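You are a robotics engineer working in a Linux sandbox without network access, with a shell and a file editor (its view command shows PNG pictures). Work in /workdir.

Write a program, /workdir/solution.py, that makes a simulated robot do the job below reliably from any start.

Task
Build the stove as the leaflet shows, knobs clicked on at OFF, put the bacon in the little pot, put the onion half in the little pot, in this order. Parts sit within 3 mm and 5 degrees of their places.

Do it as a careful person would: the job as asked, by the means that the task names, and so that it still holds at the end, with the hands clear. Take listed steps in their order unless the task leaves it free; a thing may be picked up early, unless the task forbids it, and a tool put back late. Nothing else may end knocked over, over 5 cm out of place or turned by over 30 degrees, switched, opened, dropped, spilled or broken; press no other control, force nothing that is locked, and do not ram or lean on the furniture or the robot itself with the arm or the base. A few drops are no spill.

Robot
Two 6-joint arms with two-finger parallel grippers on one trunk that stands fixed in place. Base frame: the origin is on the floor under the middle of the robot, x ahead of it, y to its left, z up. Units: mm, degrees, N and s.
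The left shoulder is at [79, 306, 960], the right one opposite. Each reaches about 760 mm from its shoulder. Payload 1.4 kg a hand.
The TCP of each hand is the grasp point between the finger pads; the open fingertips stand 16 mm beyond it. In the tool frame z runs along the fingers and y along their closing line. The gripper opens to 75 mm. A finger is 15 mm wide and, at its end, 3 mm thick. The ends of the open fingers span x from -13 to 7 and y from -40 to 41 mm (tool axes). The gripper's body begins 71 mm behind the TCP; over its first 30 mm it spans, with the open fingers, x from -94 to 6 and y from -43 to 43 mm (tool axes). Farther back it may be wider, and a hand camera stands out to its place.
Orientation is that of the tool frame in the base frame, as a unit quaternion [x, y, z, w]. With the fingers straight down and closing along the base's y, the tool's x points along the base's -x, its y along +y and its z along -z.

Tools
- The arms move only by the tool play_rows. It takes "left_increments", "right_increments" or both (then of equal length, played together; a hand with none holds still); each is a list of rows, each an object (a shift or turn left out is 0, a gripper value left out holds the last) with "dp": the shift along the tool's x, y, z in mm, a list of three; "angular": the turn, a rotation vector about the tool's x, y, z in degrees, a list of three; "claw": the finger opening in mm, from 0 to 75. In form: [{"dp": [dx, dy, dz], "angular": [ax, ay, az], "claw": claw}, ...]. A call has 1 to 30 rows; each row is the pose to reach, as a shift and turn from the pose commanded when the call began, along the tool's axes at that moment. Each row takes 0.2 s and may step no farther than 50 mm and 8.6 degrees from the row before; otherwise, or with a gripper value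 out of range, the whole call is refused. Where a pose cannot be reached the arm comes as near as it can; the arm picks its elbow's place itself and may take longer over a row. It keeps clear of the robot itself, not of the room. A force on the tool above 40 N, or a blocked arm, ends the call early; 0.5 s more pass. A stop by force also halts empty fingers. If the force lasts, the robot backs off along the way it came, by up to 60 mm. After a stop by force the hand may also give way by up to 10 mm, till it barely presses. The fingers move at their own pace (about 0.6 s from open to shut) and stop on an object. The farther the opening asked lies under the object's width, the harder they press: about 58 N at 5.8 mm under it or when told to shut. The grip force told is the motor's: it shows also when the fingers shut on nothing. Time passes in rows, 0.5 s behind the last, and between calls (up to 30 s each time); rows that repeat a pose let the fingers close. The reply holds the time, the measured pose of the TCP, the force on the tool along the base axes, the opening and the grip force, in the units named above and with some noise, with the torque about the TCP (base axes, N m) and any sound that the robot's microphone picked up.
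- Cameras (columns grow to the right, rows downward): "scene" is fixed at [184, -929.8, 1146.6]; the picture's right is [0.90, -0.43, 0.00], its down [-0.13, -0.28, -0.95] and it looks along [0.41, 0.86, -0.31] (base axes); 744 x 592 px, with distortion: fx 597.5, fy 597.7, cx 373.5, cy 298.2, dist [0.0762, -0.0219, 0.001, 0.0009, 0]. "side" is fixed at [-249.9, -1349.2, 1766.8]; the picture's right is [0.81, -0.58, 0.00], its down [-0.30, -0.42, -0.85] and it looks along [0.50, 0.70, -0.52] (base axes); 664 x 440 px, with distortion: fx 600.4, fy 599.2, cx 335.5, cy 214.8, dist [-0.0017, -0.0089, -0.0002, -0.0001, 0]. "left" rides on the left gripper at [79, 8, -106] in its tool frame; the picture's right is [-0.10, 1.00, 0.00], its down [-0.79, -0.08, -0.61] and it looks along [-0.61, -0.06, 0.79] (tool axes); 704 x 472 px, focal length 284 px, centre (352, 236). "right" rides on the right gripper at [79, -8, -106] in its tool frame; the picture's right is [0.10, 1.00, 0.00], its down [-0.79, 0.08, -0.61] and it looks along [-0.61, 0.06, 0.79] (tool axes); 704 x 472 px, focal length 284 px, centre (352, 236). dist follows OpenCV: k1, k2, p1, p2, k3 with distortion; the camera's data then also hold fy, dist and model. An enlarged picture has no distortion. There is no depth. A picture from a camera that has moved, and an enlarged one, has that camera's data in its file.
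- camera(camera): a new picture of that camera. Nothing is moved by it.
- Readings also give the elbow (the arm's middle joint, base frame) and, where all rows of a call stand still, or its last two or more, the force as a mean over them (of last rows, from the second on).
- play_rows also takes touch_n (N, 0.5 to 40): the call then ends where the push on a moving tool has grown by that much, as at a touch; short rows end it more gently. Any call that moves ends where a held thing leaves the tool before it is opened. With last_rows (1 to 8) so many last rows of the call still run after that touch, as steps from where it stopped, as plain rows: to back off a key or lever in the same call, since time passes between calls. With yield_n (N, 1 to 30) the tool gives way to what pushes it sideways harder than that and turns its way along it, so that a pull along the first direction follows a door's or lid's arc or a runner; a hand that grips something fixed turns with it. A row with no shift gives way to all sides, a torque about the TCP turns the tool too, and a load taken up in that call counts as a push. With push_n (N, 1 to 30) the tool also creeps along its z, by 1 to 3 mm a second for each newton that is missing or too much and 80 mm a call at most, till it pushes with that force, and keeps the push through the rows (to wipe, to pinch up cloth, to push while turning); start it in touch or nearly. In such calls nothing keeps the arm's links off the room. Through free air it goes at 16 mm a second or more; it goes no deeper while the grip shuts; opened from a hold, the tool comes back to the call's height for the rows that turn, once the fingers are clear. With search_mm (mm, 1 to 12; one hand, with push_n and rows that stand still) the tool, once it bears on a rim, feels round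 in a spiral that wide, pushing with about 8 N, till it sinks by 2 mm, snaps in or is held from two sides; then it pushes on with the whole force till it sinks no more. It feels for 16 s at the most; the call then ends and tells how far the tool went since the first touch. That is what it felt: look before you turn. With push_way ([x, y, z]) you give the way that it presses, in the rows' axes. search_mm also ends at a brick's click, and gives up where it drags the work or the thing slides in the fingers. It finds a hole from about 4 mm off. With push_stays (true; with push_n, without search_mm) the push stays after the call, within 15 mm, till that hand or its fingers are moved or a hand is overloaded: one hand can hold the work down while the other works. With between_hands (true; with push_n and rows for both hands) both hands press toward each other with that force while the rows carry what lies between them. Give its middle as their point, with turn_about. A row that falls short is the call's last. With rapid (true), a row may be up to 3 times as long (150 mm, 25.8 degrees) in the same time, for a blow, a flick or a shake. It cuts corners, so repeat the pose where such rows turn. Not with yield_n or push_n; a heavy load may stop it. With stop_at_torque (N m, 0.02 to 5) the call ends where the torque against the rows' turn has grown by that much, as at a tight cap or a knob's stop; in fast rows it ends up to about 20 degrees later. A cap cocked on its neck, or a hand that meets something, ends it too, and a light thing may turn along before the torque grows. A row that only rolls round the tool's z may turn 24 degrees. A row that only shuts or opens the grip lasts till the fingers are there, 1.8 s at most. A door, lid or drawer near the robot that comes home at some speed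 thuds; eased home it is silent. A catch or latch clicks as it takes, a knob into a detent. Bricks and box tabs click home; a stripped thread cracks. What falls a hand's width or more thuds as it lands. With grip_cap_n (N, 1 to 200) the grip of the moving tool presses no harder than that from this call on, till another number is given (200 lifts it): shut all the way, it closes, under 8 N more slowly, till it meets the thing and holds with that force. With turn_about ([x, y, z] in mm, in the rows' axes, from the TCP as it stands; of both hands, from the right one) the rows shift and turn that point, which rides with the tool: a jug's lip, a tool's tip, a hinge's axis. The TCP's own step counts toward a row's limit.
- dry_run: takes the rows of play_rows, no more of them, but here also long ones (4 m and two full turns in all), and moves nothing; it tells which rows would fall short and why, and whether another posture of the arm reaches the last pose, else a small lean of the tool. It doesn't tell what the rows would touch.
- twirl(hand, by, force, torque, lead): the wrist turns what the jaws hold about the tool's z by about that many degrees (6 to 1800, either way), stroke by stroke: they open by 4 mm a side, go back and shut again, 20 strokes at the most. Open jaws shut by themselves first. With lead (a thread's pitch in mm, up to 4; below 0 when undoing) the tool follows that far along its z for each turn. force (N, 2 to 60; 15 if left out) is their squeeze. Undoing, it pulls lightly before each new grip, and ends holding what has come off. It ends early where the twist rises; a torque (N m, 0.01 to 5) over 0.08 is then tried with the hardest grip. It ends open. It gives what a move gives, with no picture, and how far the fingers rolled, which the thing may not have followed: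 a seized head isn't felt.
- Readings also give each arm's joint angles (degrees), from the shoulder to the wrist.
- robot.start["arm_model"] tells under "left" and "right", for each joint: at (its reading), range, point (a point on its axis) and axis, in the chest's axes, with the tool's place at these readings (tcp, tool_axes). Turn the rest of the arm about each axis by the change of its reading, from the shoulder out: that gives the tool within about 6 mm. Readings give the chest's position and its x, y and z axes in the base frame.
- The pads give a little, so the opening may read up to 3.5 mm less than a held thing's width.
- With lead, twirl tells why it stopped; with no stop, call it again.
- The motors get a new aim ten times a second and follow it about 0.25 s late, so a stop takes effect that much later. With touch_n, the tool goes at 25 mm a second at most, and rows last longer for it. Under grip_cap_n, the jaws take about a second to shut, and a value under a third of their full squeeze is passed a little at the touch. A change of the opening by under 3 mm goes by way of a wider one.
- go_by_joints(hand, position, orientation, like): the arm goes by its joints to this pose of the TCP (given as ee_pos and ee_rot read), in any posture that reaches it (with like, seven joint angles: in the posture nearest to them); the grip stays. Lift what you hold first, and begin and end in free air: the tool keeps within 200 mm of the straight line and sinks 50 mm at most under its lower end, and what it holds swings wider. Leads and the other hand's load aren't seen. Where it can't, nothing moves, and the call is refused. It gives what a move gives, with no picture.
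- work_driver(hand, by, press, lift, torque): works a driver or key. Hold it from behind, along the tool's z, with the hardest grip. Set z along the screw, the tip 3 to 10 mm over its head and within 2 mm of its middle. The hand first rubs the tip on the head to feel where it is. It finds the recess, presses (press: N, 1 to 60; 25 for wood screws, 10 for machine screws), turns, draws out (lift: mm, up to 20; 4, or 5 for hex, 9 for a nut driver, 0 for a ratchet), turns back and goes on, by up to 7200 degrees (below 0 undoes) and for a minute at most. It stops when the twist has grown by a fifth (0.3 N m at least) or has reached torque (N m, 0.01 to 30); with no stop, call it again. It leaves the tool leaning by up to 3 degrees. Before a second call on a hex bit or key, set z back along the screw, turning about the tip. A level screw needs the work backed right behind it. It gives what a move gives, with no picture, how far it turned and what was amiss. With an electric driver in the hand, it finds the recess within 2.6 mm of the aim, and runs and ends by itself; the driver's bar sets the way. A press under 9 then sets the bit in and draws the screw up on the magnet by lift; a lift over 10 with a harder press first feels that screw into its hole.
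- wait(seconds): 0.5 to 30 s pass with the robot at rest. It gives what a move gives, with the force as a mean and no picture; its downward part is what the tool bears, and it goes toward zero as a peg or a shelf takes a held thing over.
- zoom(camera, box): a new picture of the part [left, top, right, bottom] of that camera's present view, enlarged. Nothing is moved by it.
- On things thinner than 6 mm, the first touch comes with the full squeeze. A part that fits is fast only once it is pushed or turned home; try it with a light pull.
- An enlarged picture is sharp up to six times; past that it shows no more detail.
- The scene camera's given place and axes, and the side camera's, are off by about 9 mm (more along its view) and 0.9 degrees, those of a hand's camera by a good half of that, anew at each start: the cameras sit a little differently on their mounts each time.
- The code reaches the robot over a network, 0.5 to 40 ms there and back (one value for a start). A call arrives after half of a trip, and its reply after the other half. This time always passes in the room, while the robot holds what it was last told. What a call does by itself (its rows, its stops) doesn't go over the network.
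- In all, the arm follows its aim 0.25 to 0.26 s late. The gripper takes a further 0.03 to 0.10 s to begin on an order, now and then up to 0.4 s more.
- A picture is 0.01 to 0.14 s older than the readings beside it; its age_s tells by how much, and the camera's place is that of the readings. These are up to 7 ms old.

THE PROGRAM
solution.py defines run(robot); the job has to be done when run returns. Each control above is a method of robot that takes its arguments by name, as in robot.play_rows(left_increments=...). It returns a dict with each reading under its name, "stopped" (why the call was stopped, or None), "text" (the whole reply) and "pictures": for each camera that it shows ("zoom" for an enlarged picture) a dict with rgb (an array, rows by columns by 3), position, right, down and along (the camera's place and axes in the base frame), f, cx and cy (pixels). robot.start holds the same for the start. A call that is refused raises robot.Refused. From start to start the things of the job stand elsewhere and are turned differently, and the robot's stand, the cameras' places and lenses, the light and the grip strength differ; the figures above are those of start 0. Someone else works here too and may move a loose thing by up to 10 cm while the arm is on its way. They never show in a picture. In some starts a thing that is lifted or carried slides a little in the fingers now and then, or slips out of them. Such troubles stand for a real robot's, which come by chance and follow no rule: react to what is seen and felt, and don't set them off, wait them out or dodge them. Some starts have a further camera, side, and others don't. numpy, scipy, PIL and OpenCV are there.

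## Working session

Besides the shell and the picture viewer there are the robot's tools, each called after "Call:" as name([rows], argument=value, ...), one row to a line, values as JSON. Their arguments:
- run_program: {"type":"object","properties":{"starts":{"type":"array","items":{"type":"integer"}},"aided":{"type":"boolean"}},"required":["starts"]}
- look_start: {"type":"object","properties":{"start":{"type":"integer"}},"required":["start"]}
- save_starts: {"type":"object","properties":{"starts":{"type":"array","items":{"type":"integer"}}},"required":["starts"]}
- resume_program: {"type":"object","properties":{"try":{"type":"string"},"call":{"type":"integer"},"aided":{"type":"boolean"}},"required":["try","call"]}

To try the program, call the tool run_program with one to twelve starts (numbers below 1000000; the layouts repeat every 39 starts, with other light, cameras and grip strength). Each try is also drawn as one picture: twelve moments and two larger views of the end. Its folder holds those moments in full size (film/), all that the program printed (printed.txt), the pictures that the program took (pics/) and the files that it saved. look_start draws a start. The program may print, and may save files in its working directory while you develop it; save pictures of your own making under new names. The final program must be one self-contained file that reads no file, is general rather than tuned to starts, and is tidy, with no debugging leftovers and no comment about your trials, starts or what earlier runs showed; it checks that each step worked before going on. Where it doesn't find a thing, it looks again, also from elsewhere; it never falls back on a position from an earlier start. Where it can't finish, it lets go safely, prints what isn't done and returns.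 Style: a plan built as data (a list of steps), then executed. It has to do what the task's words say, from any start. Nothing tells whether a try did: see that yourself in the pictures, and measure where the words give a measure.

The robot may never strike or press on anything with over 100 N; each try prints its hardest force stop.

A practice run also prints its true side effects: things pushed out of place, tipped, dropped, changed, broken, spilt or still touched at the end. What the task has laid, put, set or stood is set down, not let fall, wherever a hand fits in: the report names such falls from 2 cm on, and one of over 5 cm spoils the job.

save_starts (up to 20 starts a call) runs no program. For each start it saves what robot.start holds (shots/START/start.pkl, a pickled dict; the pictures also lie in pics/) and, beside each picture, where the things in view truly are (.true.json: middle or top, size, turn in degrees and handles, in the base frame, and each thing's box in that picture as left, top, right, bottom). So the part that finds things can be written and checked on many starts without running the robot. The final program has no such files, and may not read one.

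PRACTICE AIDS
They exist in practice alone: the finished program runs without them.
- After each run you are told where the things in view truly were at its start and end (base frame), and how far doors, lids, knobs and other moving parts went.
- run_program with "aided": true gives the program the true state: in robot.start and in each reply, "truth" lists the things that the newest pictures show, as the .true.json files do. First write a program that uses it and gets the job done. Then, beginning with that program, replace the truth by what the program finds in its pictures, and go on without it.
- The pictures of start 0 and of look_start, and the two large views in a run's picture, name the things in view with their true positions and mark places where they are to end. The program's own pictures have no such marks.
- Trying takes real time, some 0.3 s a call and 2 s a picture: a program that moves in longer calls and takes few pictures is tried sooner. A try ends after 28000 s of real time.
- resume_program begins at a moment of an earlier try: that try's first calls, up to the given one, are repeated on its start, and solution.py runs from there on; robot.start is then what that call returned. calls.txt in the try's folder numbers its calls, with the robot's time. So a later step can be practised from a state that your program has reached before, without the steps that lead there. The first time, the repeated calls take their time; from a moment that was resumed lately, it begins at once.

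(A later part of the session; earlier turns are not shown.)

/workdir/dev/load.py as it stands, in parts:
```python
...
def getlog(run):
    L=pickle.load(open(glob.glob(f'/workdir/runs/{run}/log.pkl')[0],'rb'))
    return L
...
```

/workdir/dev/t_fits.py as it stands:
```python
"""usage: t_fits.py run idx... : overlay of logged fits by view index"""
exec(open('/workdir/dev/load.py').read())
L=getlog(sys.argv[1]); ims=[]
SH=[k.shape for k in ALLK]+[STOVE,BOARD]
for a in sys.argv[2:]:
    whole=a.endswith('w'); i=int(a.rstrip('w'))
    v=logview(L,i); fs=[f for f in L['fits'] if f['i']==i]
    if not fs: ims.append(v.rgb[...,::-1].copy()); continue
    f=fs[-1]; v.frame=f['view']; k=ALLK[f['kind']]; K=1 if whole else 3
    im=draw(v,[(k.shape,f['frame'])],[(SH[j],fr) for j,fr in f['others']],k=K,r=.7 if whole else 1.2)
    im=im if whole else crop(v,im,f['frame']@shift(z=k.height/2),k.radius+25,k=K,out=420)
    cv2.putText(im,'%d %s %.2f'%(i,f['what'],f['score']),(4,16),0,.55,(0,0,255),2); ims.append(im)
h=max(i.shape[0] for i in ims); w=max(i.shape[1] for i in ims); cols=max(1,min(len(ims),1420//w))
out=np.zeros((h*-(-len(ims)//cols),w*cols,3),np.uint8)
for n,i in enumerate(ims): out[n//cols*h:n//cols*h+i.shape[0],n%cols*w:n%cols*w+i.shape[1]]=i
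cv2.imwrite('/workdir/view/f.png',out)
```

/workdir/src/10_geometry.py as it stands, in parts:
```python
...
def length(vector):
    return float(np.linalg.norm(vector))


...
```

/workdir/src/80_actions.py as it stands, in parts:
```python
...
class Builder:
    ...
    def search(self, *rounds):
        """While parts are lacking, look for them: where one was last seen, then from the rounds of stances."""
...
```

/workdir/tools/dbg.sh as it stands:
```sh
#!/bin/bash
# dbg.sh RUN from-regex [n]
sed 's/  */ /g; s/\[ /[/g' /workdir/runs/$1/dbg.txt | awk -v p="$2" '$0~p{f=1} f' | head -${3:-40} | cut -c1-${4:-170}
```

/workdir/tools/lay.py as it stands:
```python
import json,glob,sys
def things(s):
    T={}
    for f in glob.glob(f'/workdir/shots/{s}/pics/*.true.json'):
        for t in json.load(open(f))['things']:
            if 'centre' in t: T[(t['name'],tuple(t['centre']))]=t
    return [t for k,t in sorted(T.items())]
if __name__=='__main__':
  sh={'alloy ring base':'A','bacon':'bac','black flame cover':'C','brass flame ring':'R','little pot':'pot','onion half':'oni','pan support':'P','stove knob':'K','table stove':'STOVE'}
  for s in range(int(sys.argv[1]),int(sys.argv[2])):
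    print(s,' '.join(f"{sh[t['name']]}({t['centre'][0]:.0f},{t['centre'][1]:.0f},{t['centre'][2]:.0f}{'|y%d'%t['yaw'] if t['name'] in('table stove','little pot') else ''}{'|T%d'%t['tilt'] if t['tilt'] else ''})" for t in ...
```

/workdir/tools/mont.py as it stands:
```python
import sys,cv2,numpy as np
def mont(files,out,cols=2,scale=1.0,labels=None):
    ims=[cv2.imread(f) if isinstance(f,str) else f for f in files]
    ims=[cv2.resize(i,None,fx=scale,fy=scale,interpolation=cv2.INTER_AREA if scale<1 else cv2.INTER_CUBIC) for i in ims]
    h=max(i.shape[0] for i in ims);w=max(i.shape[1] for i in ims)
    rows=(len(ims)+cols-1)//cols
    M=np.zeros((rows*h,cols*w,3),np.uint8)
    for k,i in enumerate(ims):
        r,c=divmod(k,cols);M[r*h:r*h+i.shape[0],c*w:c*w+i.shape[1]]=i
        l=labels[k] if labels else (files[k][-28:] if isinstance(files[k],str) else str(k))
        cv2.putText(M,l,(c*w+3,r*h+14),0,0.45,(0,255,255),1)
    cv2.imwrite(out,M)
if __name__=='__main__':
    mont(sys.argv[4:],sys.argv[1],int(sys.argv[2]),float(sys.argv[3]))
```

```bash
cd /workdir; tools/dbg.sh 024_start2 "STEP" 400 190 | grep -v "line up\|take miss\|candidate\|REPLY None" | head -50; python tools/lay.py 2 3
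```

```text
STEP click the left knob on at OFF 90.08
 leg knob left 6.68 tilt 0.00 final True [63.97 58.27 63.3 57.85 89.38 -95.86] [17.74 50.47 68.61 61.22 89.7 41.93]
 inspect #16 knob 0.81 228 [3.5 -3.84 -1.54 0.09 -0.76 1.21] lean 1.01 z 758.06
 leg knob left 4.39 tilt 0.00 final True [64.09 59.78 60.87 58.52 90.12 -94.53] [17.74 50.47 68.61 61.22 89.7 41.93]
 gripped 30.70 32 60.30 [-0.66 1.21 -1.41 0.13 -0.02 0.07]
 in hand #17 knob 0.69 165 [-1.59 0.02 1.55 -0.06 -0.12 0.49] lean 0.22 z 835.05
 stove 0.71 393.30 [3.81 -3.09 -0.95 -0.11 0.08 -0.04]
 lowered [0.79 -0.87 -0.08 0.17 -0.44 0.06] (-1.20 -0.60 2.50)
 push 6 [0.37 -0.13 -0.09 -0.03 -0.09 -0. ] (-0.30 0.40 2.90)
 push 9 [0.67 -0.04 -1.95 0.04 -0.07 -0. ] (1.00 0.10 7.40)
 stove 0.70 379.10 [2.13 -1.23 2.96 0.04 0.14 0.12]
 check #18 knob 0.72 227 [-0.39 -0.35 0.52 0.1 0.22 0.7 ] lean 0.24 z 800.04
STEP click the right knob on at OFF 162.30
 leg knob left 640.99 tilt 53.00 final False [66.96 50.57 76.86 59.26 68.8 -109.57] [55.68 35.28 128.74 -36.5 78.16 -8.43]
TROUBLE the knob cannot be carried to its place from where it seems to be
 examine #21 knob 0.24 0 [16.55 -13.83 -1.98 -22.2 41.27 -163.37] lean 31.88 z 742.22
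 examine #22 knob 0.00 0 [0. 0. 0. 0. 0. 0.] lean 0.00 z 744.13
 examine #23 knob 0.00 0 [0. 0. 0. 0. 0. 0.] lean 0.00 z 744.06
 leg knob left 19.63 tilt 0.00 final False [10.47 62.94 58.18 59.23 89.55 18.99] [-29.38 21.37 130.81 28.28 89.77 -69.73]
 REPLY stopped in row 3 (left hand): the force on the tool passed its limit at 40 N (the readings are from after the stop); the commanded pose is now the measured one (stops so far: 1, the h
TROUBLE the left arm did not get there: stopped in row 3 (left hand): the force on the tool passed its limit at 40 N (the readings are from after the stop); the commanded pose is now the mea
 REPLY stopped in row 6 (left hand): the force on the tool passed its limit at 40 N (the readings are from after the stop); the commanded pose is now the measured one (stops so far: 2, the h
TROUBLE the left arm did not get there: stopped in row 6 (left hand): the force on the tool passed its limit at 40 N (the readings are from after the stop); the commanded pose is now the mea
 REPLY stopped in row 7 (left hand): the force on the tool passed its limit at 40 N (the readings are from after the stop); the commanded pose is now the measured one (stops so far: 3, the h
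TROUBLE the left arm did not get there: stopped in row 7 (left hand): the force on the tool passed its limit at 40 N (the readings are from after the stop); the commanded pose is now the mea
 REPLY stopped in row 8 (left hand): the force on the tool passed its limit at 40 N (the readings are from after the stop); the commanded pose is now the measured one (stops so far: 4, the h
TROUBLE the left arm did not get there: stopped in row 8 (left hand): the force on the tool passed its limit at 40 N (the readings are from after the stop); the commanded pose is now the mea
 REPLY stopped in row 8 (left hand): the force on the tool passed its limit at 40 N (the readings are from after the stop); the commanded pose is now the measured one (stops so far: 5, the h
TROUBLE the left arm did not get there: stopped in row 8 (left hand): the force on the tool passed its limit at 40 N (the readings are from after the stop); the commanded pose is now the mea
 REPLY stopped in row 7 (left hand): the force on the tool passed its limit at 40 N (the readings are from after the stop); the commanded pose is now the measured one (stops so far: 6, the h
TROUBLE the left arm did not get there: stopped in row 7 (left hand): the force on the tool passed its limit at 40 N (the readings are from after the stop); the commanded pose is now the mea
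 REPLY stopped in row 8 (left hand): the force on the tool passed its limit at 40 N (the readings are from after the stop); the commanded pose is now the measured one (stops so far: 7, the h
TROUBLE the left arm did not get there: stopped in row 8 (left hand): the force on the tool passed its limit at 40 N (the readings are from after the stop); the commanded pose is now the mea
 REPLY stopped in row 7 (left hand): the force on the tool passed its limit at 40 N (the readings are from after the stop); the commanded pose is now the measured one (stops so far: 8, the h
TROUBLE the left arm did not get there: stopped in row 7 (left hand): the force on the tool passed its limit at 40 N (the readings are from after the stop); the commanded pose is now the mea
 REPLY stopped in row 7 (left hand): the force on the tool passed its limit at 40 N (the readings are from after the stop); the commanded pose is now the measured one (stops so far: 9, the h
2 A(285,405,758) A(377,405,758) bac(258,-317,753) C(235,-198,755|T27) C(462,-48,756) R(237,158,746) R(513,398,755) pot(468,-188,777|y-90) oni(350,-266,763) P(282,549,774) P(470,548,774) K(232,-117,760|T32) K(343,-128,762) STOVE(418,173,775|y93)
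```

```bash
cd /workdir; ls shots/4/pics | head; python - <<'E'
import json,glob
j=json.load(open('shots/4/pics/000_scene.true.json'))
print(type(j)); 
for t in (j if isinstance(j,list) else j.get('things',j))[:5]: print(t)
E
tail -5 runs/024_start4/calls.txt | cut -c1-200; wc -l runs/024_start*/calls.txt
```

```text
000_left.json
000_left.png
000_left.true.json
000_right.json
000_right.png
000_right.true.json
000_scene.json
000_scene.png
000_scene.true.json
000_side.json
<class 'dict'>
{'name': 'table stove', 'centre': [585.0, 225.0, 775.0], 'size': [330.0, 210.0, 71.0], 'yaw': -90.0, 'tilt': 0, 'foot_top_z': [740.0, 811.0], 'box': [400, 213, 562, 342]}
{'name': 'alloy ring base', 'centre': [393.0, 469.0, 758.0], 'size': [57.0, 57.0, 18.0], 'yaw': -14.0, 'tilt': 0, 'foot_top_z': [749.0, 767.0], 'box': [407, 198, 435, 215]}
{'name': 'brass flame ring', 'centre': [422.0, 309.0, 746.0], 'size': [51.0, 51.0, 12.0], 'yaw': -59.0, 'tilt': 0, 'foot_top_z': [740.0, 752.0], 'box': [397, 238, 424, 256]}
{'name': 'black flame cover', 'centre': [388.0, 185.0, 747.0], 'size': [56.0, 56.0, 14.0], 'yaw': -81.0, 'tilt': 0, 'foot_top_z': [740.0, 755.0], 'box': [357, 264, 388, 282]}
{'name': 'pan support', 'centre': [401.0, 626.0, 774.0], 'size': [125.0, 125.0, 50.0], 'yaw': -135.0, 'tilt': 0, 'foot_top_z': [749.0, 799.0], 'box': [416, 152, 474, 194]}
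384 813.3 s play_rows
385 816.4 s play_rows
386 816.4 s camera
387 820.6 s play_rows
388 824.4 s play_rows
  456 runs/024_start0/calls.txt
  331 runs/024_start1/calls.txt
   98 runs/024_start2/calls.txt
  299 runs/024_start3/calls.txt
  388 runs/024_start4/calls.txt
  358 runs/024_start5/calls.txt
 1930 total
```

```bash
cd /workdir; export OMP_NUM_THREADS=1 OPENBLAS_NUM_THREADS=1; python - <<'E'
exec(open('/workdir/dev/load.py').read())
L=getlog('024_start2')
n=0
for i,(name,kw,rep) in enumerate(L['calls']):
    if rep.get('stopped'):
        print(i,name,rep['clock'],rep['left_ee_pos'],rep['left_wrist_force'],rep['left_joint angles'],rep['left_elbow'],'R',rep['right_ee_pos'],len(kw.get('left_increments',[])))
        if n==0:
            for j in range(i-4,i+5):
                nm,k,r=L['calls'][j]; print('     ',j,nm,r.get('left_ee_pos'),r.get('right_ee_pos'),r.get('left_joint angles'),len(k.get('left_increments',[])))
        n+=1
E
python tools/mont.py view/f.png 2 1 shots/2/pics/000_scene.png shots/2/pics/000_right.png 2>&1 | tail -1
```

```text
81 play_rows 178.6 [600.2, 161.5, 989.1] [6.4, -1.5, 0.4] [13.2, 51.0, 0.0, 32.5, 63.6, 90.7, 18.3] [277.9, 247.7, 1125.6] R [258.1, -455.5, 1040.8] 24
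      77 play_rows [292.9, 454.8, 1001.0] [265.4, -176.5, 997.8] [-32.1, 4.9, 0.0, 93.9, 74.2, 92.0, -2.1] 0
      78 camera None None None 0
      79 play_rows [292.6, 454.7, 1001.0] [258.0, -455.7, 1040.9] [-32.1, 4.9, 0.0, 94.0, 74.2, 92.0, -2.1] 0
      80 play_rows [606.9, 158.3, 1019.9] [257.8, -455.7, 1040.6] [13.2, 49.7, 0.0, 29.5, 63.1, 90.4, 18.4] 24
      81 play_rows [600.2, 161.5, 989.1] [258.1, -455.5, 1040.8] [13.2, 51.0, 0.0, 32.5, 63.6, 90.7, 18.3] 24
      82 play_rows [601.7, 160.9, 990.4] [258.1, -455.5, 1040.8] [13.2, 50.9, 0.0, 32.4, 63.2, 90.7, 18.3] 1
      83 play_rows [588.6, 164.1, 959.0] [258.2, -455.4, 1040.8] [13.1, 52.3, 0.0, 35.3, 64.7, 90.6, 18.3] 14
      84 play_rows [587.8, 164.5, 958.0] [258.2, -455.4, 1040.8] [13.1, 52.9, 0.0, 34.4, 65.6, 90.6, 18.3] 1
      85 play_rows [588.5, 164.4, 934.7] [258.2, -455.4, 1040.8] [13.1, 54.9, 0.0, 35.6, 64.5, 90.6, 18.3] 15
83 play_rows 180.9 [588.6, 164.1, 959.0] [2.4, 0.0, -0.5] [13.1, 52.3, 0.0, 35.3, 64.7, 90.6, 18.3] [283.2, 252.4, 1119.0] R [258.2, -455.4, 1040.8] 14
85 play_rows 183.6 [588.5, 164.4, 934.7] [5.7, -2.1, 0.6] [13.1, 54.9, 0.0, 35.6, 64.5, 90.6, 18.3] [290.4, 245.8, 1108.2] R [258.2, -455.4, 1040.8] 15
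87 play_rows 186.4 [586.3, 165.0, 914.5] [7.3, -2.3, 1.5] [13.1, 56.6, 0.0, 36.5, 64.0, 90.6, 18.3] [293.1, 245.7, 1102.0] R [258.2, -455.4, 1040.8] 15
89 play_rows 189.2 [585.7, 165.0, 904.8] [-3.5, 1.2, -3.1] [13.1, 57.5, 0.0, 36.8, 63.7, 90.6, 18.3] [294.8, 246.0, 1101.9] R [258.2, -455.4, 1040.8] 16
91 play_rows 191.8 [581.7, 166.1, 893.5] [2.5, -0.1, -1.1] [13.1, 58.4, 0.0, 37.3, 64.1, 90.6, 18.3] [298.1, 243.7, 1100.5] R [258.2, -455.4, 1040.8] 15
93 play_rows 194.5 [584.5, 165.4, 884.0] [0.7, 1.0, -2.4] [13.1, 60.0, 0.0, 36.5, 63.6, 90.6, 18.3] [303.6, 244.3, 1093.9] R [258.2, -455.4, 1040.8] 15
95 play_rows 197.0 [579.3, 166.2, 867.9] [-2.0, 0.7, -1.6] [13.1, 61.3, 0.0, 37.2, 63.8, 90.5, 18.3] [304.4, 240.7, 1088.4] R [258.2, -455.4, 1040.8] 15
97 play_rows 199.5 [579.7, 166.6, 845.7] [0.3, -0.5, -1.6] [13.1, 63.7, 0.0, 37.6, 62.4, 90.5, 18.3] [310.3, 242.2, 1079.3] R [258.2, -455.4, 1040.8] 15
```

```bash
cd /workdir; export OMP_NUM_THREADS=1 OPENBLAS_NUM_THREADS=1; tools/dbg.sh 024_start2 "board" 400 200 | grep -i "knob\|board\|survey" | head -40; cat src/40_kinematics.py src/45_gripper.py;  python dev/t_fits.py 024_start2 19w 20w 21w 22w 23w 24w
```

```text
board 0.44 [-25.82 315.28 -51.54]
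board 0.43 [-9.94 -313.7 -51.89]
candidate knob [326.82 -120.39 756.65] 0.91 0.59 [326.42 -120.77 759.61] 0.36 -89.65
candidate knob [216.82 -115.39 747.54] 0.85 0.51 [222.41 -112.13 759.36] 31.31 59.45
candidate knob [251.82 -310.39 747.54] 0.71 0.23 [257.87 -315.15 747.29] 0.61 -22.12
candidate knob [106.82 444.61 747.54] 0.51 0.13 [107.02 444.6 750.1 ] 0.24 157.85
candidate knob [446.82 629.61 747.54] 0.47 0.25 [451.22 631.35 755.34] 0.09 55.62
survey [395.53 181.78 799.54 94.38] ((little pot [456.86 -175.06 756.66]) (brass ring [214.98 162.58 748.69]) (brass ring [484.42 408.76 759.3 ]) (pan support [250.13 553.33 757.34]) (pan support [443
STEP click the left knob on at OFF 90.08
 leg knob left 6.68 tilt 0.00 final True [63.97 58.27 63.3 57.85 89.38 -95.86] [17.74 50.47 68.61 61.22 89.7 41.93]
 inspect #16 knob 0.81 228 [3.5 -3.84 -1.54 0.09 -0.76 1.21] lean 1.01 z 758.06
 leg knob left 4.39 tilt 0.00 final True [64.09 59.78 60.87 58.52 90.12 -94.53] [17.74 50.47 68.61 61.22 89.7 41.93]
 in hand #17 knob 0.69 165 [-1.59 0.02 1.55 -0.06 -0.12 0.49] lean 0.22 z 835.05
 check #18 knob 0.72 227 [-0.39 -0.35 0.52 0.1 0.22 0.7 ] lean 0.24 z 800.04
STEP click the right knob on at OFF 162.30
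 leg knob left 640.99 tilt 53.00 final False [66.96 50.57 76.86 59.26 68.8 -109.57] [55.68 35.28 128.74 -36.5 78.16 -8.43]
TROUBLE the knob cannot be carried to its place from where it seems to be
candidate knob [156.82 9.61 744.22] 0.72 0.33 [153.3 12.24 744.2 ] 0.01 7.92
candidate knob [141.82 -280.39 744.22] 0.60 0.22 [136.51 -272.96 744.13] 0.15 176.34
candidate knob [406.82 -0.39 744.22] 0.60 0.27 [421.12 -12.82 756.41] 0.61 -50.83
candidate knob [136.82 -225.39 744.22] 0.58 0.20 [134.69 -233.31 744.06] 0.20 8.96
 examine #21 knob 0.24 0 [16.55 -13.83 -1.98 -22.2 41.27 -163.37] lean 31.88 z 742.22
 examine #22 knob 0.00 0 [0. 0. 0. 0. 0. 0.] lean 0.00 z 744.13
 examine #23 knob 0.00 0 [0. 0. 0. 0. 0. 0.] lean 0.00 z 744.06
candidate knob [221.82 -110.39 744.22] 0.91 0.63 [226.74 -108.82 756.07] 31.61 60.36
candidate knob [506.82 199.61 744.22] 0.60 0.98 [508.3 208.59 744.2 ] 0.00 -121.14
candidate knob [166.82 -250.39 744.22] 0.55 0.32 [174.98 -258.14 743.62] 0.65 -25.14
candidate knob [166.82 -95.39 744.22] 0.52 0.23 [167.96 -87.66 744.16] 0.38 40.72
 leg knob left 19.63 tilt 0.00 final False [10.47 62.94 58.18 59.23 89.55 18.99] [-29.38 21.37 130.81 28.28 89.77 -69.73]
# ---------------------------------------------------------------- the arm's geometry

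SIDES = {"left": 1, "right": -1}
SHOULDER = np.array([60.0, 300.0, 960.0])
SHOULDER_LINK, UPPER_ARM, FOREARM, WRIST_LINK, FOREARM_BEND = 20.0, 264.0, 252.24, 74.0, 103.76
WRIST_TO_TCP = np.array([44.0, 0.0, 166.3])
STRETCHED = FOREARM_BEND - 90
LOWEST = np.array([-145.0, -85.0, STRETCHED + 10, -85.0, 6.0, -115.0])
HIGHEST = np.array([170.0, 115.0, 165.0, 85.0, 174.0, 115.0])


def shoulder(side):
    return SHOULDER * [1, side, 1]


def chain(side, joints):
    """The tool's pose, and a point on each joint's axis with that axis."""
    swing = rot_z(-side * joints[0])
    points = [shoulder(side), shoulder(side) + swing[:, 0] * SHOULDER_LINK]
    points.append(points[1] + swing @ rot_y(joints[1])[:, 2] * UPPER_ARM)
    points.append(points[2] + swing @ rot_y(joints[1] + joints[2] - FOREARM_BEND)[:, 0] * FOREARM)
    pitched = swing @ rot_y(joints[1] + joints[2] + joints[3])
    points += [points[3] + pitched[:, 2] * WRIST_LINK] * 2
    rotation = pitched @ rot_x(-side * (joints[4] - 90)) @ rot_z(-side * joints[5])
    axes = [-side * UP, *[swing[:, 1]] * 3, -side * pitched[:, 0], -side * rotation[:, 2]]
    return pose(rotation, points[4] + rotation @ WRIST_TO_TCP), np.array(points), np.array(axes)


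def forward(side, joints):
    return chain(side, joints)[0]


def jacobian(side, joints, point):
    """How a point that rides with the tool shifts and turns for each degree of each joint."""
    _, points, axes = chain(side, joints)
    return np.c_[np.radians(np.cross(axes, point - points)), axes].T


def backward(side, tools):
    """Joint angles for one tool pose or an array of them. Out of reach, the elbow comes out below STRETCHED."""
    rotation = tools[..., :3, :3]
    wrist = tools[..., :3, 3] - rotation @ WRIST_TO_TCP - shoulder(side)
    swing = np.arctan2(wrist[..., 1], wrist[..., 0])
    cos, sin = np.cos(swing)[..., None], np.sin(swing)[..., None]
    out = cos * rotation[..., 0, :] + sin * rotation[..., 1, :]
    across = cos * rotation[..., 1, :] - sin * rotation[..., 0, :]
    pitch = np.arctan2(out[..., 2], rotation[..., 2, 2]) % (2 * math.pi)
    sway, roll = -np.arcsin(np.clip(across[..., 2], -1, 1)), np.arctan2(across[..., 0], across[..., 1])
    far = np.hypot(wrist[..., 0], wrist[..., 1]) - SHOULDER_LINK - WRIST_LINK * np.sin(pitch)
    high = wrist[..., 2] - WRIST_LINK * np.cos(pitch)
    bend = (far ** 2 + high ** 2 - UPPER_ARM ** 2 - FOREARM ** 2) / (2 * UPPER_ARM * FOREARM)
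    elbow = np.arccos(np.clip(bend, -1, 1))
    lift = np.arctan2(far, high) - np.arctan2(FOREARM * np.sin(elbow), UPPER_ARM + FOREARM * np.cos(elbow))
    joints = np.degrees(np.stack([-side * swing, lift, elbow, pitch - lift - elbow, -side * sway, -side * roll], -1))
    joints[..., 2] -= 100 * np.maximum(bend - 1, 0)
    return joints + [0, 0, STRETCHED, -STRETCHED, 90, 0]


def spare_travel(joints):
    """Degrees left to the nearest joint limit; below zero where a pose cannot be reached."""
    return np.minimum(joints - LOWEST, HIGHEST - joints).min(-1)


def weight_torques(side, joints):
    """Torques (N m) on the joints from the arm's own weight."""
    tool, points, axes = chain(side, joints)
    places = [points[1:3].mean(0), points[2:4].mean(0), points[3], points[4], carry(tool, [-44, 0, -120])]
    torques = np.zeros(6)
    for place, weight, last in zip(places, (11.8, 9.8, 3.9, 3.9, 8.8), (2, 3, 4, 5, 6)):
        torques[:last] += (axes[:last] * np.cross(UP, place - points[:last])).sum(1) * weight / 1000
    return torques


def load_torques(side, joints, point):
    """Torques (N m) on the joints from each newton that hangs at a point of the tool."""
    tool, points, axes = chain(side, joints)
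    return (axes * np.cross(UP, carry(tool, point) - points)).sum(1) / 1000


# ---------------------------------------------------------------- the gripper

# A finger's corners in the tool frame, with y counted from its pad.
FINGER_FRONT = np.array([(6, 0, 14.1), (6, 2.6, 14.1), (5.6, 7.6, -11.9), (6.6, 23.5, -52.9)])
FINGER_BACK = np.array([(-6.8, 0, 14.1), (-43.5, 1.7, -28.2), (-95, 0, -53)])
OPEN = 75.0


def on_finger(points, width, side):
    return (np.asarray(points, float) + [0, width / 2, 0]) * [1, side, 1]


def finger_edges(width):
    """The edges of both fingers that the hand's camera sees."""
    shape, facing = Shape(1.5), (1, 0, -1)
    for side in (-1, 1):
        corners = on_finger(np.vstack([FINGER_BACK[1::-1], FINGER_FRONT]), width, side)
        for i in range(5):
            shape.line(corners[i], corners[i + 1], facing, facing, spacing=0.7 if i == 2 else None)
    return shape


def gripper_mask(view, tool, width):
    """The pixels that the hand itself covers."""
    hulls = [[(x, y, z) for x, z in ((8, -61), (8, -100), (-95, -72), (-95, -100)) for y in (-62, 62)]]
    for side in (-1, 1):
        waist = [FINGER_FRONT[2], (6, 0, -12), (-30, 0, -12)]
        hulls.append(on_finger([*FINGER_FRONT[:2], FINGER_BACK[0], *waist], width, side))
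        hulls.append(on_finger([*waist, FINGER_FRONT[3], (6, 0, -62), (6, 23, -72), *FINGER_BACK[1:], (-95, 0, -62)],
                               width, side))
    mask = np.ones(view.rgb.shape[:2], np.uint8)
    for hull in hulls:
        pixels = np.clip(view.project(carry(tool, hull)), -20000, 20000).astype(np.int32)
        cv2.fillConvexPoly(mask, cv2.convexHull(pixels), 0)
    return (cv2.distanceTransform(mask, cv2.DIST_L2, 3) < view.f / 90 + 1).astype(np.uint8)


def camera_mount(picture, nominal, width):
    """The camera's true pose in the tool frame, from where the open fingers show in its picture."""
    view, fingers = View(picture, nominal), [(finger_edges(width), HOME)]
    depths = [pose(None, nominal[:3, 2] * depth) for depth in range(-12, 13, 3)]
    fits = [refine([view], fingers, HOME, spread(5, 0.4), reach=1.5, start=frame)
            for _, frame in slide(view, fingers, depths, 14, grain=0.5, keep=4)]
    best = max(fits, key=lambda fit: fit.score)
    return best.score, inverse(best.frame) @ nominal


def hand_points(width):
    """Rows of point (tool frame) and padding that stand for the hand with its camera."""
    rows = []
    for side, z in itertools.product((-1, 1), (16, 12, 8, *range(3, -54, -7))):
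        thickness = np.interp(-z, -FINGER_FRONT[1:, 2], FINGER_FRONT[1:, 1])
        back = np.interp(-z, (-16, 28, 41, 53), (-6.8, -43.5, -62, -95))
        section = [(x, thickness, z) for x in np.linspace(6, back, 1 + math.ceil((6 - back) / 14))]
        rows += [(*point, 0.0) for point in on_finger([*section, (6, 0, z), (back, 0, z)], width, side)]
    rows += [(x, y, -66, 6) for x in (2, -44, -90) for y in range(-56, 57, 16)]
    rows += [(x, 0, -113, 12) for x in (20, 40, 60)]
    rows += [(87 + x, y, -111 + z, 6) for x, z in ((-16, -2), (16, 2), (2, -16), (-2, 16)) for y in (-19, 0, 19)]
    return np.array(rows + [(-44, 0, z, 40) for z in (-110, -166, -240)] + [(-95, 0, -180, 45)])
```

```bash
cd /workdir; python tools/lay.py 0 1; tools/dbg.sh 024_start0 "STEP click the left" 600 130 | grep -v "line up\|take miss\|candidate\|REPLY None\| push\| stove" | awk '/TROUBLE/{for(i=NR-5;i<NR;i++) if(i>last) print a[i]; print; last=NR} {a[NR]=$0}' | head -60; cat dev/t_plan.py
```

```text
0 A(466,210,749) A(485,305,758) bac(417,-318,758|T14) C(498,-145,756) C(605,-153,756) R(456,82,746) R(465,-63,746) pot(693,-379,776|y139|T10) oni(541,-363,763) P(478,448,774) P(670,448,774) K(449,-246,762) K(525,-262,762) STOVE(632,75,775|y-88)
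 gripped 30.20 32 57.90 [-2.44 0.29 0.1 0.38 0.52 -0.21]
 in hand #22 knob 0.55 112 [1.9 -0.08 2.27 0.95 12.75 -0.52] lean 12.86 z 827.40
 lowered [1.33 -0.11 2.55 0.07 -0.02 0.17] (-0.60 0.10 3.00)
 lowered [1.59 -0.42 1.41 0.1 -0.18 0.07] (-4.00 -2.30 4.60)
 REPLY stopped in row 2 (right hand): the arm was blocked; the commanded pose is now the measured one (stops so far: 1 stopped in 
TROUBLE the right arm did not get there: stopped in row 2 (right hand): the arm was blocked; the commanded pose is now the measure
 lowered [1.41 -0.47 11.78 1.31 -0.91 0.8 ] (-2.40 0.50 6.10)
 lowered [1.1 -2.39 11.11 1.55 -1.02 0.78] (-4.90 1.40 7.90)
 in hand #32 alloy base 0.66 217 [0.02 -0.03 0.05 0.05 0.11 -0.02] lean 2.09 z 843.02
 lowered [1.41 -0.86 11.67 1.42 -0.9 0.75] (-3.90 1.00 5.20)
 lowered [1.25 -1.96 11.71 1.46 -0.99 0.69] (-3.30 1.10 7.30)
TROUBLE the alloy base does not go down on its place
 in hand #66 bacon 0.72 194 [1.54 -5.52 4.98 11.12 5.68 -10.23] lean 15.77 z 924.70
 lowered [1.98 1.06 0.79 0.3 -0.39 -0.14] (-0.40 -0.10 1.80)
 check #67 bacon 0.82 0 [-5.55 -1.03 -24.24 0.01 0. -179.56] lean 0.00 z 848.98
STEP put the onion half in the little pot 1162.22
 leg onion half right 162.94 tilt 10.00 final False [-15.33 73.74 41.15 68.06 80.78 74.31] [-9.75 64.12 59.3 63.85 82.39 49.67]
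TROUBLE the onion half cannot be carried to its place from where it seems to be
 leg onion half right 115.58 tilt 53.00 final True [-17.15 44.46 110.3 -15.71 54.82 -33.84] [25.19 69.99 35.73 23.22 76.81 -9.99]
TROUBLE the onion half cannot be carried to its place from where it seems to be
 leg onion half right 120.51 tilt 53.00 final True [-20.89 64.5 63.73 53.42 37.98 -91.59] [25.19 69.99 35.73 23.22 76.81 -9.99]
TROUBLE the onion half cannot be carried to its place from where it seems to be
 leg onion half right 116.80 tilt 53.00 final True [-18.83 47.07 102.81 -3.16 47.72 -45.75] [25.19 69.99 35.73 23.22 76.81 -9.99]
TROUBLE the onion half cannot be carried to its place from where it seems to be
 leg onion half right 121.49 tilt 53.00 final True [-20.04 50.94 93.1 12.62 42.13 -59.56] [25.19 69.99 35.73 23.22 76.81 -9.99]
TROUBLE the onion half cannot be carried to its place from where it seems to be
 leg onion half right 120.83 tilt 53.00 final True [-18.9 47.22 102.72 -3.24 47.52 -45.69] [25.19 69.99 35.73 23.22 76.81 -9.99]
TROUBLE the onion half cannot be carried to its place from where it seems to be
exec(open('/workdir/dev/load.py').read())
def truth_scene(s):
    S=pickle.load(open(f'/workdir/shots/{s}/start.pkl','rb')); cal=Calibration(); arms=[Arm(FakeRobot(S),h,cal) for h in SIDES]
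    T=truth(s); st=[t for t in T if t['name']=='table stove'][0]; cal.put_stove(pose(rot_z(st['yaw']),(*st['centre'][:2],792))); scene=Scene(cal)
    B={t['name']:t for t in T if 'board' in t['name']}
    l,r=B.get('stove grate board'),B.get('little pot board')
    c=st['centre']
    lp=l['centre'][:2] if l else ([r['centre'][0],r['centre'][1]+630] if r else [c[0]-35,c[1]+315]); rp=r['centre'][:2] if r else [lp[0],lp[1]-630]
    scene.boards=[shift(*lp,740),shift(*rp,740)]
    for t in T:
        if t['name'] in NAMES:
            k=NAMES[t['name']]
            if t['tilt']==90: k=BACON_ON_SIDE; t=dict(t,tilt=0,centre=t['centre'])
            R=scene.rests(k,np.array(t['centre']),t['yaw']); f=min(R,key=lambda f:abs(lean_of(f)-t['tilt'])+abs(carry(f,[0,0,k.height/2])[2]-t['centre'][2]))
            f[:3,3]+=t['centre']-carry(f,[0,0,k.height/2]); scene.loose.append(Thing(k,f))
    return scene,arms
if __name__=='__main__':
  for s in [int(a) for a in sys.argv[1:] if a.isdigit()]:
    scene,arms=truth_scene(s); out=[]; t0=time.time()
    for step in PLAN:
        cands=[t for t in scene.loose if t.kind.name==step.name]
        txt=''
        for n in range(3):
            def goals(k): return goals_of(scene,step,k)
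            leg,thing=min(((plan_leg(scene,arms,t,goals(t.kind)),t) for t in cands),key=lambda p:p[0].cost); cands=[thing]
            bl=scene.blocks(thing); a=thing.frame@leg.hold; b=scene.stove@leg.landing@leg.hold
            g=[gaps(bl,x[None],hand_points(leg.width+8)).min() for x in (a,b)]; q=[leg.arm.joints_for(x) for x in (a,b)]
            txt+='%s%.0f t%.0f e%.0f/%.0f g%.0f/%.0f'%(leg.arm.hand[0].upper(),leg.cost,180-lean_of(leg.hold),q[0][2],q[1][2],*g)+('' if leg.final else '>')
            if step.seat is None and leg.final: txt+=' d%.0f'%(leg.landing[2,3]-53.4)
            if leg.final: scene.loose.remove(thing); thing.frame=leg.landing; scene.built.append(thing); break
            thing.frame=scene.stove@leg.landing
        out.append(step.name.split()[-1][:3]+':'+txt)
    print(s,'%.0fs'%(time.time()-t0),' | '.join(out),flush=True)
```

```bash
cd /workdir; python tools/lay.py 0 20 | sed 's/,7[0-9][0-9]//g'
```

```text
0 A(466,210) A(485,305) bac(417,-318|T14) C(498,-145) C(605,-153) R(456,82) R(465,-63) pot(693,-379|y139|T10) oni(541,-363) P(478,448) P(670,448) K(449,-246) K(525,-262) STOVE(632,75|y-88)
1 A(326,353|T13) A(373,138) bac(351,-269) C(562,-98) C(616,-178) R(360,16) R(580,355) pot(573,-289|y-2) oni(441,-330|T20) P(364,513) P(552,474) K(318,-197) K(482,-164) STOVE(535,125|y-90)
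2 A(285,405) A(377,405) bac(258,-317) C(235,-198|T27) C(462,-48) R(237,158) R(513,398) pot(468,-188|y-90) oni(350,-266) P(282,549) P(470,548) K(232,-117|T32) K(343,-128) STOVE(418,173|y93)
3 A(352,441|T10) A(473,512) bac(333,-75|T20) C(436,14) C(609,60) R(323,92|T12) R(576,514) pot(568,-88|y-90) oni(427,-129) P(405,654) P(576,630) K(329,-11|T24) K(460,-57) STOVE(520,276|y-89)
4 A(393,469) A(563,458) bac(404,-131) C(388,185) C(480,-83) R(404,46|T15) R(422,309) pot(622,-199|y11) oni(498,-165) P(401,626) P(612,620) K(365,-28) K(545,26) STOVE(585,225|y-90)
5 A(360,299) A(564,508) bac(314,-93|T90) C(517,29) C(622,2) R(341,398) R(382,-158) pot(583,-139|y-145) oni(450,-127) P(378|T7) P(570,648) K(353,-33) K(447,-40) STOVE(535,275|y-90)
6 A(404,451) A(464,363) bac(375,-297|T14) C(416,-35|T6) C(556,-386) R(401,89) R(413,199) pot(627,-240|y-109) oni(408,-204) P(418,571|T6) P(612,589|T7) K(365,-121) K(510,-132) STOVE(585,125|y-90)
7 A(378,336) A(477,355) bac(366,-354) C(375,195) C(514,-110) R(361,-139) R(605,336) pot(588,-263|y-71) oni(403,-260) P(374,492) P(548,491) K(326,-217|T21) K(443,-178) STOVE(535,125|y-90)
8 A(385,355) A(477,355) bac(344,-232) C(356,-374) C(391,-105) R(358,-5) R(580,355) pot(568,-238|y-90) oni(451,-297) P(384,570|T6) P(570,498) K(324,-86) K(443,-178) STOVE(500,169|y174)
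9 A(289,219) A(335,355) bac(342,-247) C(320,55) C(573,-109) R(271,-97) R(512,338) pot(540,-246|y-89) oni(417,-249) P(326,568|T6) P(520,498) K(251,-255) K(410,-100) STOVE(485,125|y-90)
10 A(266,314) A(268,434) bac(275,-137) C(260,171) C(502,-3) R(260,28) R(527,451) pot(463,-231|y-158|T9) oni(330,-274) P(264,588) P(418,617) K(275,-78) K(370,-67) STOVE(446,223|y-90)
11 A(228,430) A(264,307) bac(263,-188|T21) C(261,149) C(461,30) R(282,52) R(391,495) pot(481,-139|y-166) oni(348,-115) P(283,681) P(470,648) K(247,-49) K(343,-28) STOVE(435,275|y-90)
12 A(266,207) A(305,441) bac(222,-203) C(258,-65) C(370,-98) R(273,78) R(514,337) pot(468,-238|y-90) oni(353,-318) P(277,570|T6) P(441,516) K(258,-147) K(343,-178) STOVE(435,125|y-90)
13 A(293,335) A(309,-1) bac(318,-367) C(368,-164) C(512,-148) R(285,-112|T14) R(405,302) pot(528,-380|y-65|T10) oni(390,-346) P(309,520|T5) P(503,525|T8) K(268,-290) K(413,-237) STOVE(470,79|y89)
14 A(360,185) A(366,278) bac(377,-225) C(362,53) C(470,-98) R(377,-161) R(589,332) pot(568,-238|y-90) oni(448,-265) P(412,498) P(583,543) K(295,-82) K(443,-178) STOVE(535,125|y-90)
15 A(353,511) A(427,455) bac(299,-148) C(302,146) C(551,2) R(314,303) R(572,437) pot(518,-138|y-90) oni(401,-100) P(354,630) P(520,696|T6) K(273,44) K(413,-12) STOVE(485,225|y-90)
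16 A(265,76) A(335,356) bac(278,-248) C(265,-379) C(391,-150) R(259,184) R(522,-102) pot(486,-295|y39) oni(348,-265) P(289,511) P(447,514) K(219,-217) K(324,-160) STOVE(435,125|y-90)
17 A(240,287) A(320,489) bac(278,-165) C(404,9) C(492,-4) R(241,-234|T12) R(418,441) pot(468,-138|y-90) oni(343,-197) P(284,657|T7) P(470,598) K(220,-99) K(361,-110) STOVE(443,224|y-89)
18 A(294,446) A(312,239) bac(312,-193) C(313,127) C(548,14) R(332,2) R(489,429) pot(540,-162|y106) oni(305,-286) P(324,623) P(501,629) K(267,-77) K(408,-96) STOVE(485,225|y-90)
19 A(266,269) A(279,424) bac(315,-235|T15) C(267,39) C(494,10) R(270,159) R(449,440) pot(468,-138|y-90) oni(364,-165) P(280,668|T6) P(470,598) K(286,-122) K(364,-47) STOVE(435,225|y-90)
```

```bash
cd /workdir; export OMP_NUM_THREADS=1 OPENBLAS_NUM_THREADS=1; python - <<'E'
exec(open('/workdir/dev/load.py').read())
import collections
B=collections.defaultdict(list)
for run in sorted(glob.glob('runs/02[0-4]_*/log.pkl')):
    L=pickle.load(open(run,'rb'))
    for name,kw,rep in L['calls']:
        if name!='play_rows': continue
        h='left' if 'left_increments' in kw else 'right'
        e=rep[h+'_joint angles'][3]; B[int(e//4*4) if e<60 else 60].append((length(rep[h+'_wrist_force']),bool(rep['stopped'] and 'force' in rep['stopped']),bool(rep['stopped'] and 'blocked' in rep['stopped'])))
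for k in sorted(B):
    a=np.array(B[k]); print(k,len(a),np.percentile(a[:,0],[50,90,100]),a[:,1].sum(),a[:,2].sum())
for run in ('024_start0','024_start5'):
    L=getlog(run)
    for i,(name,kw,rep) in enumerate(L['calls']):
        if rep.get('stopped') and 'blocked' in rep['stopped']:
            h='left' if 'left_increments' in kw else 'right'
            for j in (i-2,i-1,i):
                nm,k,r=L['calls'][j]; print(run,j,nm,r.get(h+'_ee_pos'),r.get(h+'_joint angles'),r.get(h+'_wrist_force'),len(k.get(h+'_increments',[])), k.get(h+'_increments',[0])[-1] and {a:np.round(b,1) for a,b in k[h+'_increments'][-1].items()})
E
```

```text
16 2 [3.35 4.84 5.21] 0.0 0.0
20 10 [3.97 7.56 8.28] 0.0 0.0
24 58 [ 3.46  7.12 11.73] 0.0 1.0
28 60 [ 4.31  8.04 23.  ] 0.0 0.0
32 34 [ 6.49  8.22 10.12] 3.0 1.0
36 53 [ 4.9   9.29 10.79] 6.0 0.0
40 41 [ 5.17  9.21 11.28] 0.0 0.0
44 42 [ 4.42  7.78 10.53] 0.0 0.0
48 228 [ 5.67  8.26 11.73] 0.0 0.0
52 160 [ 4.05  7.53 10.53] 0.0 0.0
56 144 [ 3.68  7.34 10.85] 0.0 0.0
60 891 [ 2.63  5.91 11.23] 0.0 1.0
024_start0 83 play_rows [551.4, 24.8, 812.7] [39.9, 52.2, 0.0, 80.6, 1.0, 118.8, 22.2] [2.0, 1.2, 4.3] 2 {'dp': array([ 28.3, -12.6,  -4.5]), 'angular': array([ 1.8,  5.9, -3.2])}
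024_start0 84 play_rows [550.6, 24.7, 811.6] [39.9, 52.2, 0.0, 80.7, 1.1, 118.6, 22.1] [1.7, 0.5, 6.1] 2 {'dp': array([27.9, -6.8,  3.7]), 'angular': array([ 0.8,  4.3, -2.3])}
024_start0 85 play_rows [552.4, 24.9, 812.8] [39.8, 52.2, 0.0, 80.5, 0.8, 118.8, 22.3] [0.8, -0.1, -0.4] 2 {'dp': array([18.4, -5.7,  4. ]), 'angular': array([ 1.3,  3.1, -1.8])}
024_start5 234 play_rows [538.8, -195.8, 821.9] [48.5, 72.1, 0.0, 42.5, 10.6, 103.5, 11.6] [-0.3, 0.2, -0.7] 2 {'dp': array([-17.8,  -1.2, -10.1]), 'angular': array([ 0.2, -1.2, -0.3])}
024_start5 235 play_rows [540.0, -195.2, 823.3] [48.5, 72.1, 0.0, 42.4, 10.5, 104.0, 11.6] [-1.3, 0.8, 0.4] 1 {'dp': array([0., 0., 0.]), 'angular': array([0., 0., 0.]), 'claw': np.float64(0.0)}
024_start5 236 play_rows [531.6, -181.6, 944.4] [48.1, 65.4, 0.0, 26.8, 34.1, 103.4, 11.9] [0.0, -0.1, -4.0] 29 {'dp': array([-201.5,    6.8, -126.3]), 'angular': array([  1.7, -17. ,  -2.5])}
024_start5 235 play_rows [540.0, -195.2, 823.3] [48.5, 72.1, 0.0, 42.4, 10.5, 104.0, 11.6] [-1.3, 0.8, 0.4] 1 {'dp': array([0., 0., 0.]), 'angular': array([0., 0., 0.]), 'claw': np.float64(0.0)}
024_start5 236 play_rows [531.6, -181.6, 944.4] [48.1, 65.4, 0.0, 26.8, 34.1, 103.4, 11.9] [0.0, -0.1, -4.0] 29 {'dp': array([-201.5,    6.8, -126.3]), 'angular': array([  1.7, -17. ,  -2.5])}
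024_start5 237 play_rows [522.2, -176.4, 963.5] [48.2, 60.4, 0.0, 32.0, 33.9, 102.5, 12.7] [-0.1, 0.6, -3.9] 9 {'dp': array([-88.8,  -0.2, -51.4]), 'angular': array([  0.6, -11.8,  -1.5])}
```

```bash
cd /workdir; for f in runs/0{17,18,19,20,21,23,24}_start*/dbg.txt; do [ -f $f ] && echo -n "$f: " && awk '/ push/{p=$2; next} {if(p){printf "%s ",p; p=""}} END{print ""}' $f; done; tools/dbg.sh 024_start0 "STEP click the left" 600 140 | grep -v "take miss\|candidate\|REPLY None\| stove" | head -64
```

```text
runs/017_start0/dbg.txt: 
runs/017_start12/dbg.txt: 6 
runs/017_start13/dbg.txt: 6 
runs/017_start2/dbg.txt: 6 9 
runs/017_start4/dbg.txt: 6 9 6 9 
runs/017_start9/dbg.txt: 6 9 
runs/018_start0/dbg.txt: 
runs/019_start0/dbg.txt: 
runs/020_start0/dbg.txt: 
runs/021_start0/dbg.txt: 
runs/023_start9/dbg.txt: 
runs/024_start0/dbg.txt: 9 6 9 
runs/024_start1/dbg.txt: 6 9 
runs/024_start2/dbg.txt: 6 9 
runs/024_start3/dbg.txt: 6 
runs/024_start4/dbg.txt: 6 9 6 9 
runs/024_start5/dbg.txt: 6 9 
STEP click the left knob on at OFF 111.24
 leg knob right 16.36 tilt 8.00 final False [8. 44.46 93.42 34.64 88.72 -7.12] [34.07 55.64 73.81 50.45 97.64 83.95]
 inspect #16 knob 0.80 205 [-1.55 -0.56 1.14 0.02 0.42 -2.86] lean 0.40 z 748.16
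 leg knob right 14.93 tilt 8.00 final False [8.22 44.32 93.38 35.39 87.68 -13.96] [34.15 55.96 73.19 49.36 97.38 73.95]
 gripped 31.10 32 57.70 [0.87 -0.05 -0.15 0.1 -0.37 0.11]
 in hand #17 knob 0.81 116 [-0.68 0.08 1.45 0.38 -0.98 0.36] lean 1.05 z 757.83
 line up [0. 1.61 0. -0.08 0.07 0. ]
 lowered [-0.31 -0.05 -1.1 -0.14 0.08 0.07] (-2.70 -1.50 2.50)
 leg knob left 5.94 tilt 28.00 final True [44.3 52.19 81.9 25.26 109.06 40.96] [18.38 53.51 66.23 33.64 81.08 -17.51]
 inspect #18 knob 0.81 212 [-3.56 0.78 0.53 0.58 -0.08 0. ] lean 0.37 z 738.68
 leg knob left 3.47 tilt 28.00 final True [44.72 51.82 82.44 25.52 109.64 41.21] [18.38 53.51 66.23 33.64 81.08 -17.51]
 gripped 30.80 32 58.00 [0.31 -0.23 -1.34 -0.08 -0.05 0.05]
 in hand #19 knob 0.66 145 [-0.86 -0.07 0.51 -0.22 -0.99 0.55] lean 1.25 z 828.18
 line up [0. 0.69 0. -0.02 0.04 0. ]
 lowered [0.69 -0.46 11.13 -0.35 -0.85 0.2 ] (1.40 2.00 10.40)
 lowered [0. 0.2 -0.59 -0.16 -0.7 0.26] (-1.70 -0.30 4.40)
 check #20 knob 0.72 214 [0.25 0.34 -0.38 -0.32 0.92 2.59] lean 0.98 z 795.86
STEP click the right knob on at OFF 201.10
 leg knob right 12.94 tilt 37.00 final True [-3.93 65.82 55.3 68.97 53.79 -106.02] [36.55 65.07 47.48 36.35 109.6 29.02]
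 inspect #21 knob 0.79 217 [-2.26 1.25 1.2 -0.16 0.1 -0.84] lean 0.24 z 748.98
 leg knob right 9.76 tilt 41.00 final True [-5.09 66.75 54.47 70.63 50.19 -107.26] [37.25 61.06 57.09 27.23 111.9 28.32]
 gripped 30.20 32 57.90 [-2.44 0.29 0.1 0.38 0.52 -0.21]
 in hand #22 knob 0.55 112 [1.9 -0.08 2.27 0.95 12.75 -0.52] lean 12.86 z 827.40
 line up [0. 0.6 0. 0.28 -0.16 0. ]
 line up [0. 0.61 0. -0.43 -0.07 0. ]
 line up [0. 0.57 0. 0.53 -0.07 0. ]
 line up [0. 0.55 0. 0.5 -0.07 0. ]
 lowered [1.33 -0.11 2.55 0.07 -0.02 0.17] (-0.60 0.10 3.00)
 lowered [1.59 -0.42 1.41 0.1 -0.18 0.07] (-4.00 -2.30 4.60)
 push 6 [-0.77 -0.49 -1.12 -0.13 0.16 0.07] (2.00 1.20 4.30)
 push 9 [-1.55 -0.5 -2.03 -0.22 0.38 0.28] (1.70 0.50 6.10)
 REPLY stopped in row 2 (right hand): the arm was blocked; the commanded pose is now the measured one (stops so far: 1 stopped in row 2 (rig
TROUBLE the right arm did not get there: stopped in row 2 (right hand): the arm was blocked; the commanded pose is now the measured one
 line up [0. 1.52 0. -0.91 -1.29 0. ]
 line up [0. 2.51 0. 0.88 -1. 0. ]
 line up [0. 2.79 0. -0.11 -0.56 0. ]
 line up [0. 2.93 0. 0.11 0.16 0. ]
 lowered [2.16 0.24 1.61 0.62 1.08 -4.54] (-0.30 -0.10 1.50)
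 leg knob right 16.70 tilt 8.00 final False [6.08 60.63 61.72 53.75 83.19 -47.11] [34.52 56.5 71.88 47.72 96.12 54.23]
 inspect #23 knob 0.79 220 [-0.13 -1.27 -1.67 -0.63 -0.79 0.24] lean 0.20 z 749.26
 leg knob right 14.47 tilt 8.00 final False [6.21 59.8 63.76 51.85 83.88 -47.28] [34.52 56.5 71.88 47.72 96.12 54.23]
 gripped 30.60 32 58.10 [0.86 -0.37 -1.41 -0.16 -0.05 0.31]
 in hand #24 knob 0.72 147 [-0.77 0.2 0.72 -0.45 0.41 -1.28] lean 0.45 z 761.23
 line up [0. 1.62 0. 0.29 0.1 0. ]
 line up [0. 1.67 0. -0.17 0.11 0. ]
 lowered [-0.9 -0.13 -0.4 -0.2 0.36 -0.02] (-1.90 -1.20 0.70)
 leg knob left 5.71 tilt 33.00 final True [43.47 46.6 94.47 8.29 102.36 20.17] [27.01 58.18 58.56 30.65 84.16 -9.3 ]
 inspect #25 knob 0.83 210 [-2.6 0.79 0.3 0.45 -0.3 -2.58] lean 0.26 z 740.93
 leg knob left 3.38 tilt 33.00 final True [43.53 45.99 95.7 7.25 101.52 17.68] [27.01 58.18 58.56 30.65 84.16 -9.3 ]
 gripped 30.70 32 57.60 [-1.14 0.56 -0.73 0.61 -0.93 -0.14]
 in hand #26 knob 0.68 149 [-0.59 -0.3 1.19 0.69 -1.05 0.44] lean 1.26 z 832.47
 line up [0. 1.23 0. 0.12 0.9 0. ]
 line up [0. 1.25 0. 0.23 0.33 0. ]
 line up [0. 1.18 0. 0.15 -0.1 0. ]
 lowered [0.18 -1.13 10.49 0.5 -1.04 -0.02] (0.00 1.20 6.10)
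 lowered [0.29 -1.52 10.43 0.54 -1.26 -0.01] (-4.20 2.50 8.20)
 in hand #27 knob 0.66 149 [0.16 -0.07 -0.18 -0.11 0.36 -0.23] lean 1.66 z 839.86
 line up [0. 1.22 0. -0.18 1.8 0. ]
 line up [0. 1.22 0. 0.25 0.38 0. ]
 line up [0. 1.16 0. 0.15 -0.15 0. ]
 lowered [0.42 0.2 0.91 0.94 -1.3 0.52] (1.10 0.30 1.10)
 push 6 [-1.62 0.81 -1.63 0.19 0.35 -0. ] (1.50 0.10 3.40)
 push 9 [-1.56 0.67 -2.25 0.22 0.37 -0.01] (0.60 0.90 4.30)
 check #28 knob 0.71 212 [0.62 0.6 -0.58 -0.22 0.67 2.23] lean 0.70 z 795.98
```

```bash
cd /workdir; cat > tools/land.py <<'E'
import re,glob,sys,numpy as np
rows=[]
for f in sorted(sum([glob.glob(f'/workdir/runs/{p}/dbg.txt') for p in sys.argv[1:]],[])):
    leg=None; first=False
    for l in open(f):
        if l.startswith(' leg'):
            m=re.match(r' leg (.*) (left|right) (\S+) tilt (\S+) final (\w+)',l); leg=m.groups(); n=0
        elif 'in hand' in l: first=True; n+=1; cur=None
        elif 'TROUBLE' in l: first=False; cur=None
        elif 'lowered' in l and leg and leg[4]=='True':
            v=[float(x) for x in re.search(r'\[(.*?)\]',l).group(1).split()]
            if first: cur=[f.split('/')[-2],leg[0],leg[1],float(leg[3]),n,v[0],v[1],v[2],v[2]]; rows.append(cur); first=False
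            elif cur: cur[-1]=v[2]
for k in ('knob','alloy base','brass ring','black cover','pan support'):
    R=[r for r in rows if r[1]==k]; thr={'knob':6,'alloy base':7}.get(k,3)
    print(k,len(R),'stuck at first',sum(r[7]>thr for r in R),'stuck after push',sum(r[8]>thr for r in R),'rms miss',np.sqrt(np.mean([r[5]**2+r[6]**2 for r in R])).round(2),'mean',np.mean([r[5:7] for r in R],0).round(2))
    for r in R:
        if r[7]>thr: print('    ',*r)
E
python tools/land.py '023*' '024*'
```

```text
knob 13 stuck at first 2 stuck after push 1 rms miss 1.43 mean [ 1.07 -0.2 ]
     024_start0 knob left 28.0 1 0.69 -0.46 11.13 -0.59
     024_start0 knob left 33.0 1 0.18 -1.13 10.49 10.43
alloy base 14 stuck at first 4 stuck after push 4 rms miss 2.34 mean [1.12 0.15]
     024_start0 alloy base left 44.0 1 1.53 -0.8 11.69 11.28
     024_start0 alloy base left 44.0 2 1.41 -0.47 11.78 11.11
     024_start0 alloy base left 44.0 3 1.41 -0.86 11.67 11.71
     024_start0 alloy base right 50.0 1 6.5 3.98 13.41 13.57
brass ring 10 stuck at first 0 stuck after push 0 rms miss 0.83 mean [-0.31 -0.07]
black cover 12 stuck at first 3 stuck after push 3 rms miss 1.06 mean [0.13 0.14]
     024_start0 black cover left 47.0 1 1.91 -0.19 5.53 5.61
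     024_start0 black cover left 47.0 2 1.63 0.24 5.25 5.05
     024_start0 black cover left 47.0 3 1.04 0.39 5.31 5.17
pan support 10 stuck at first 0 stuck after push 0 rms miss 0.72 mean [-0.21  0.2 ]
```

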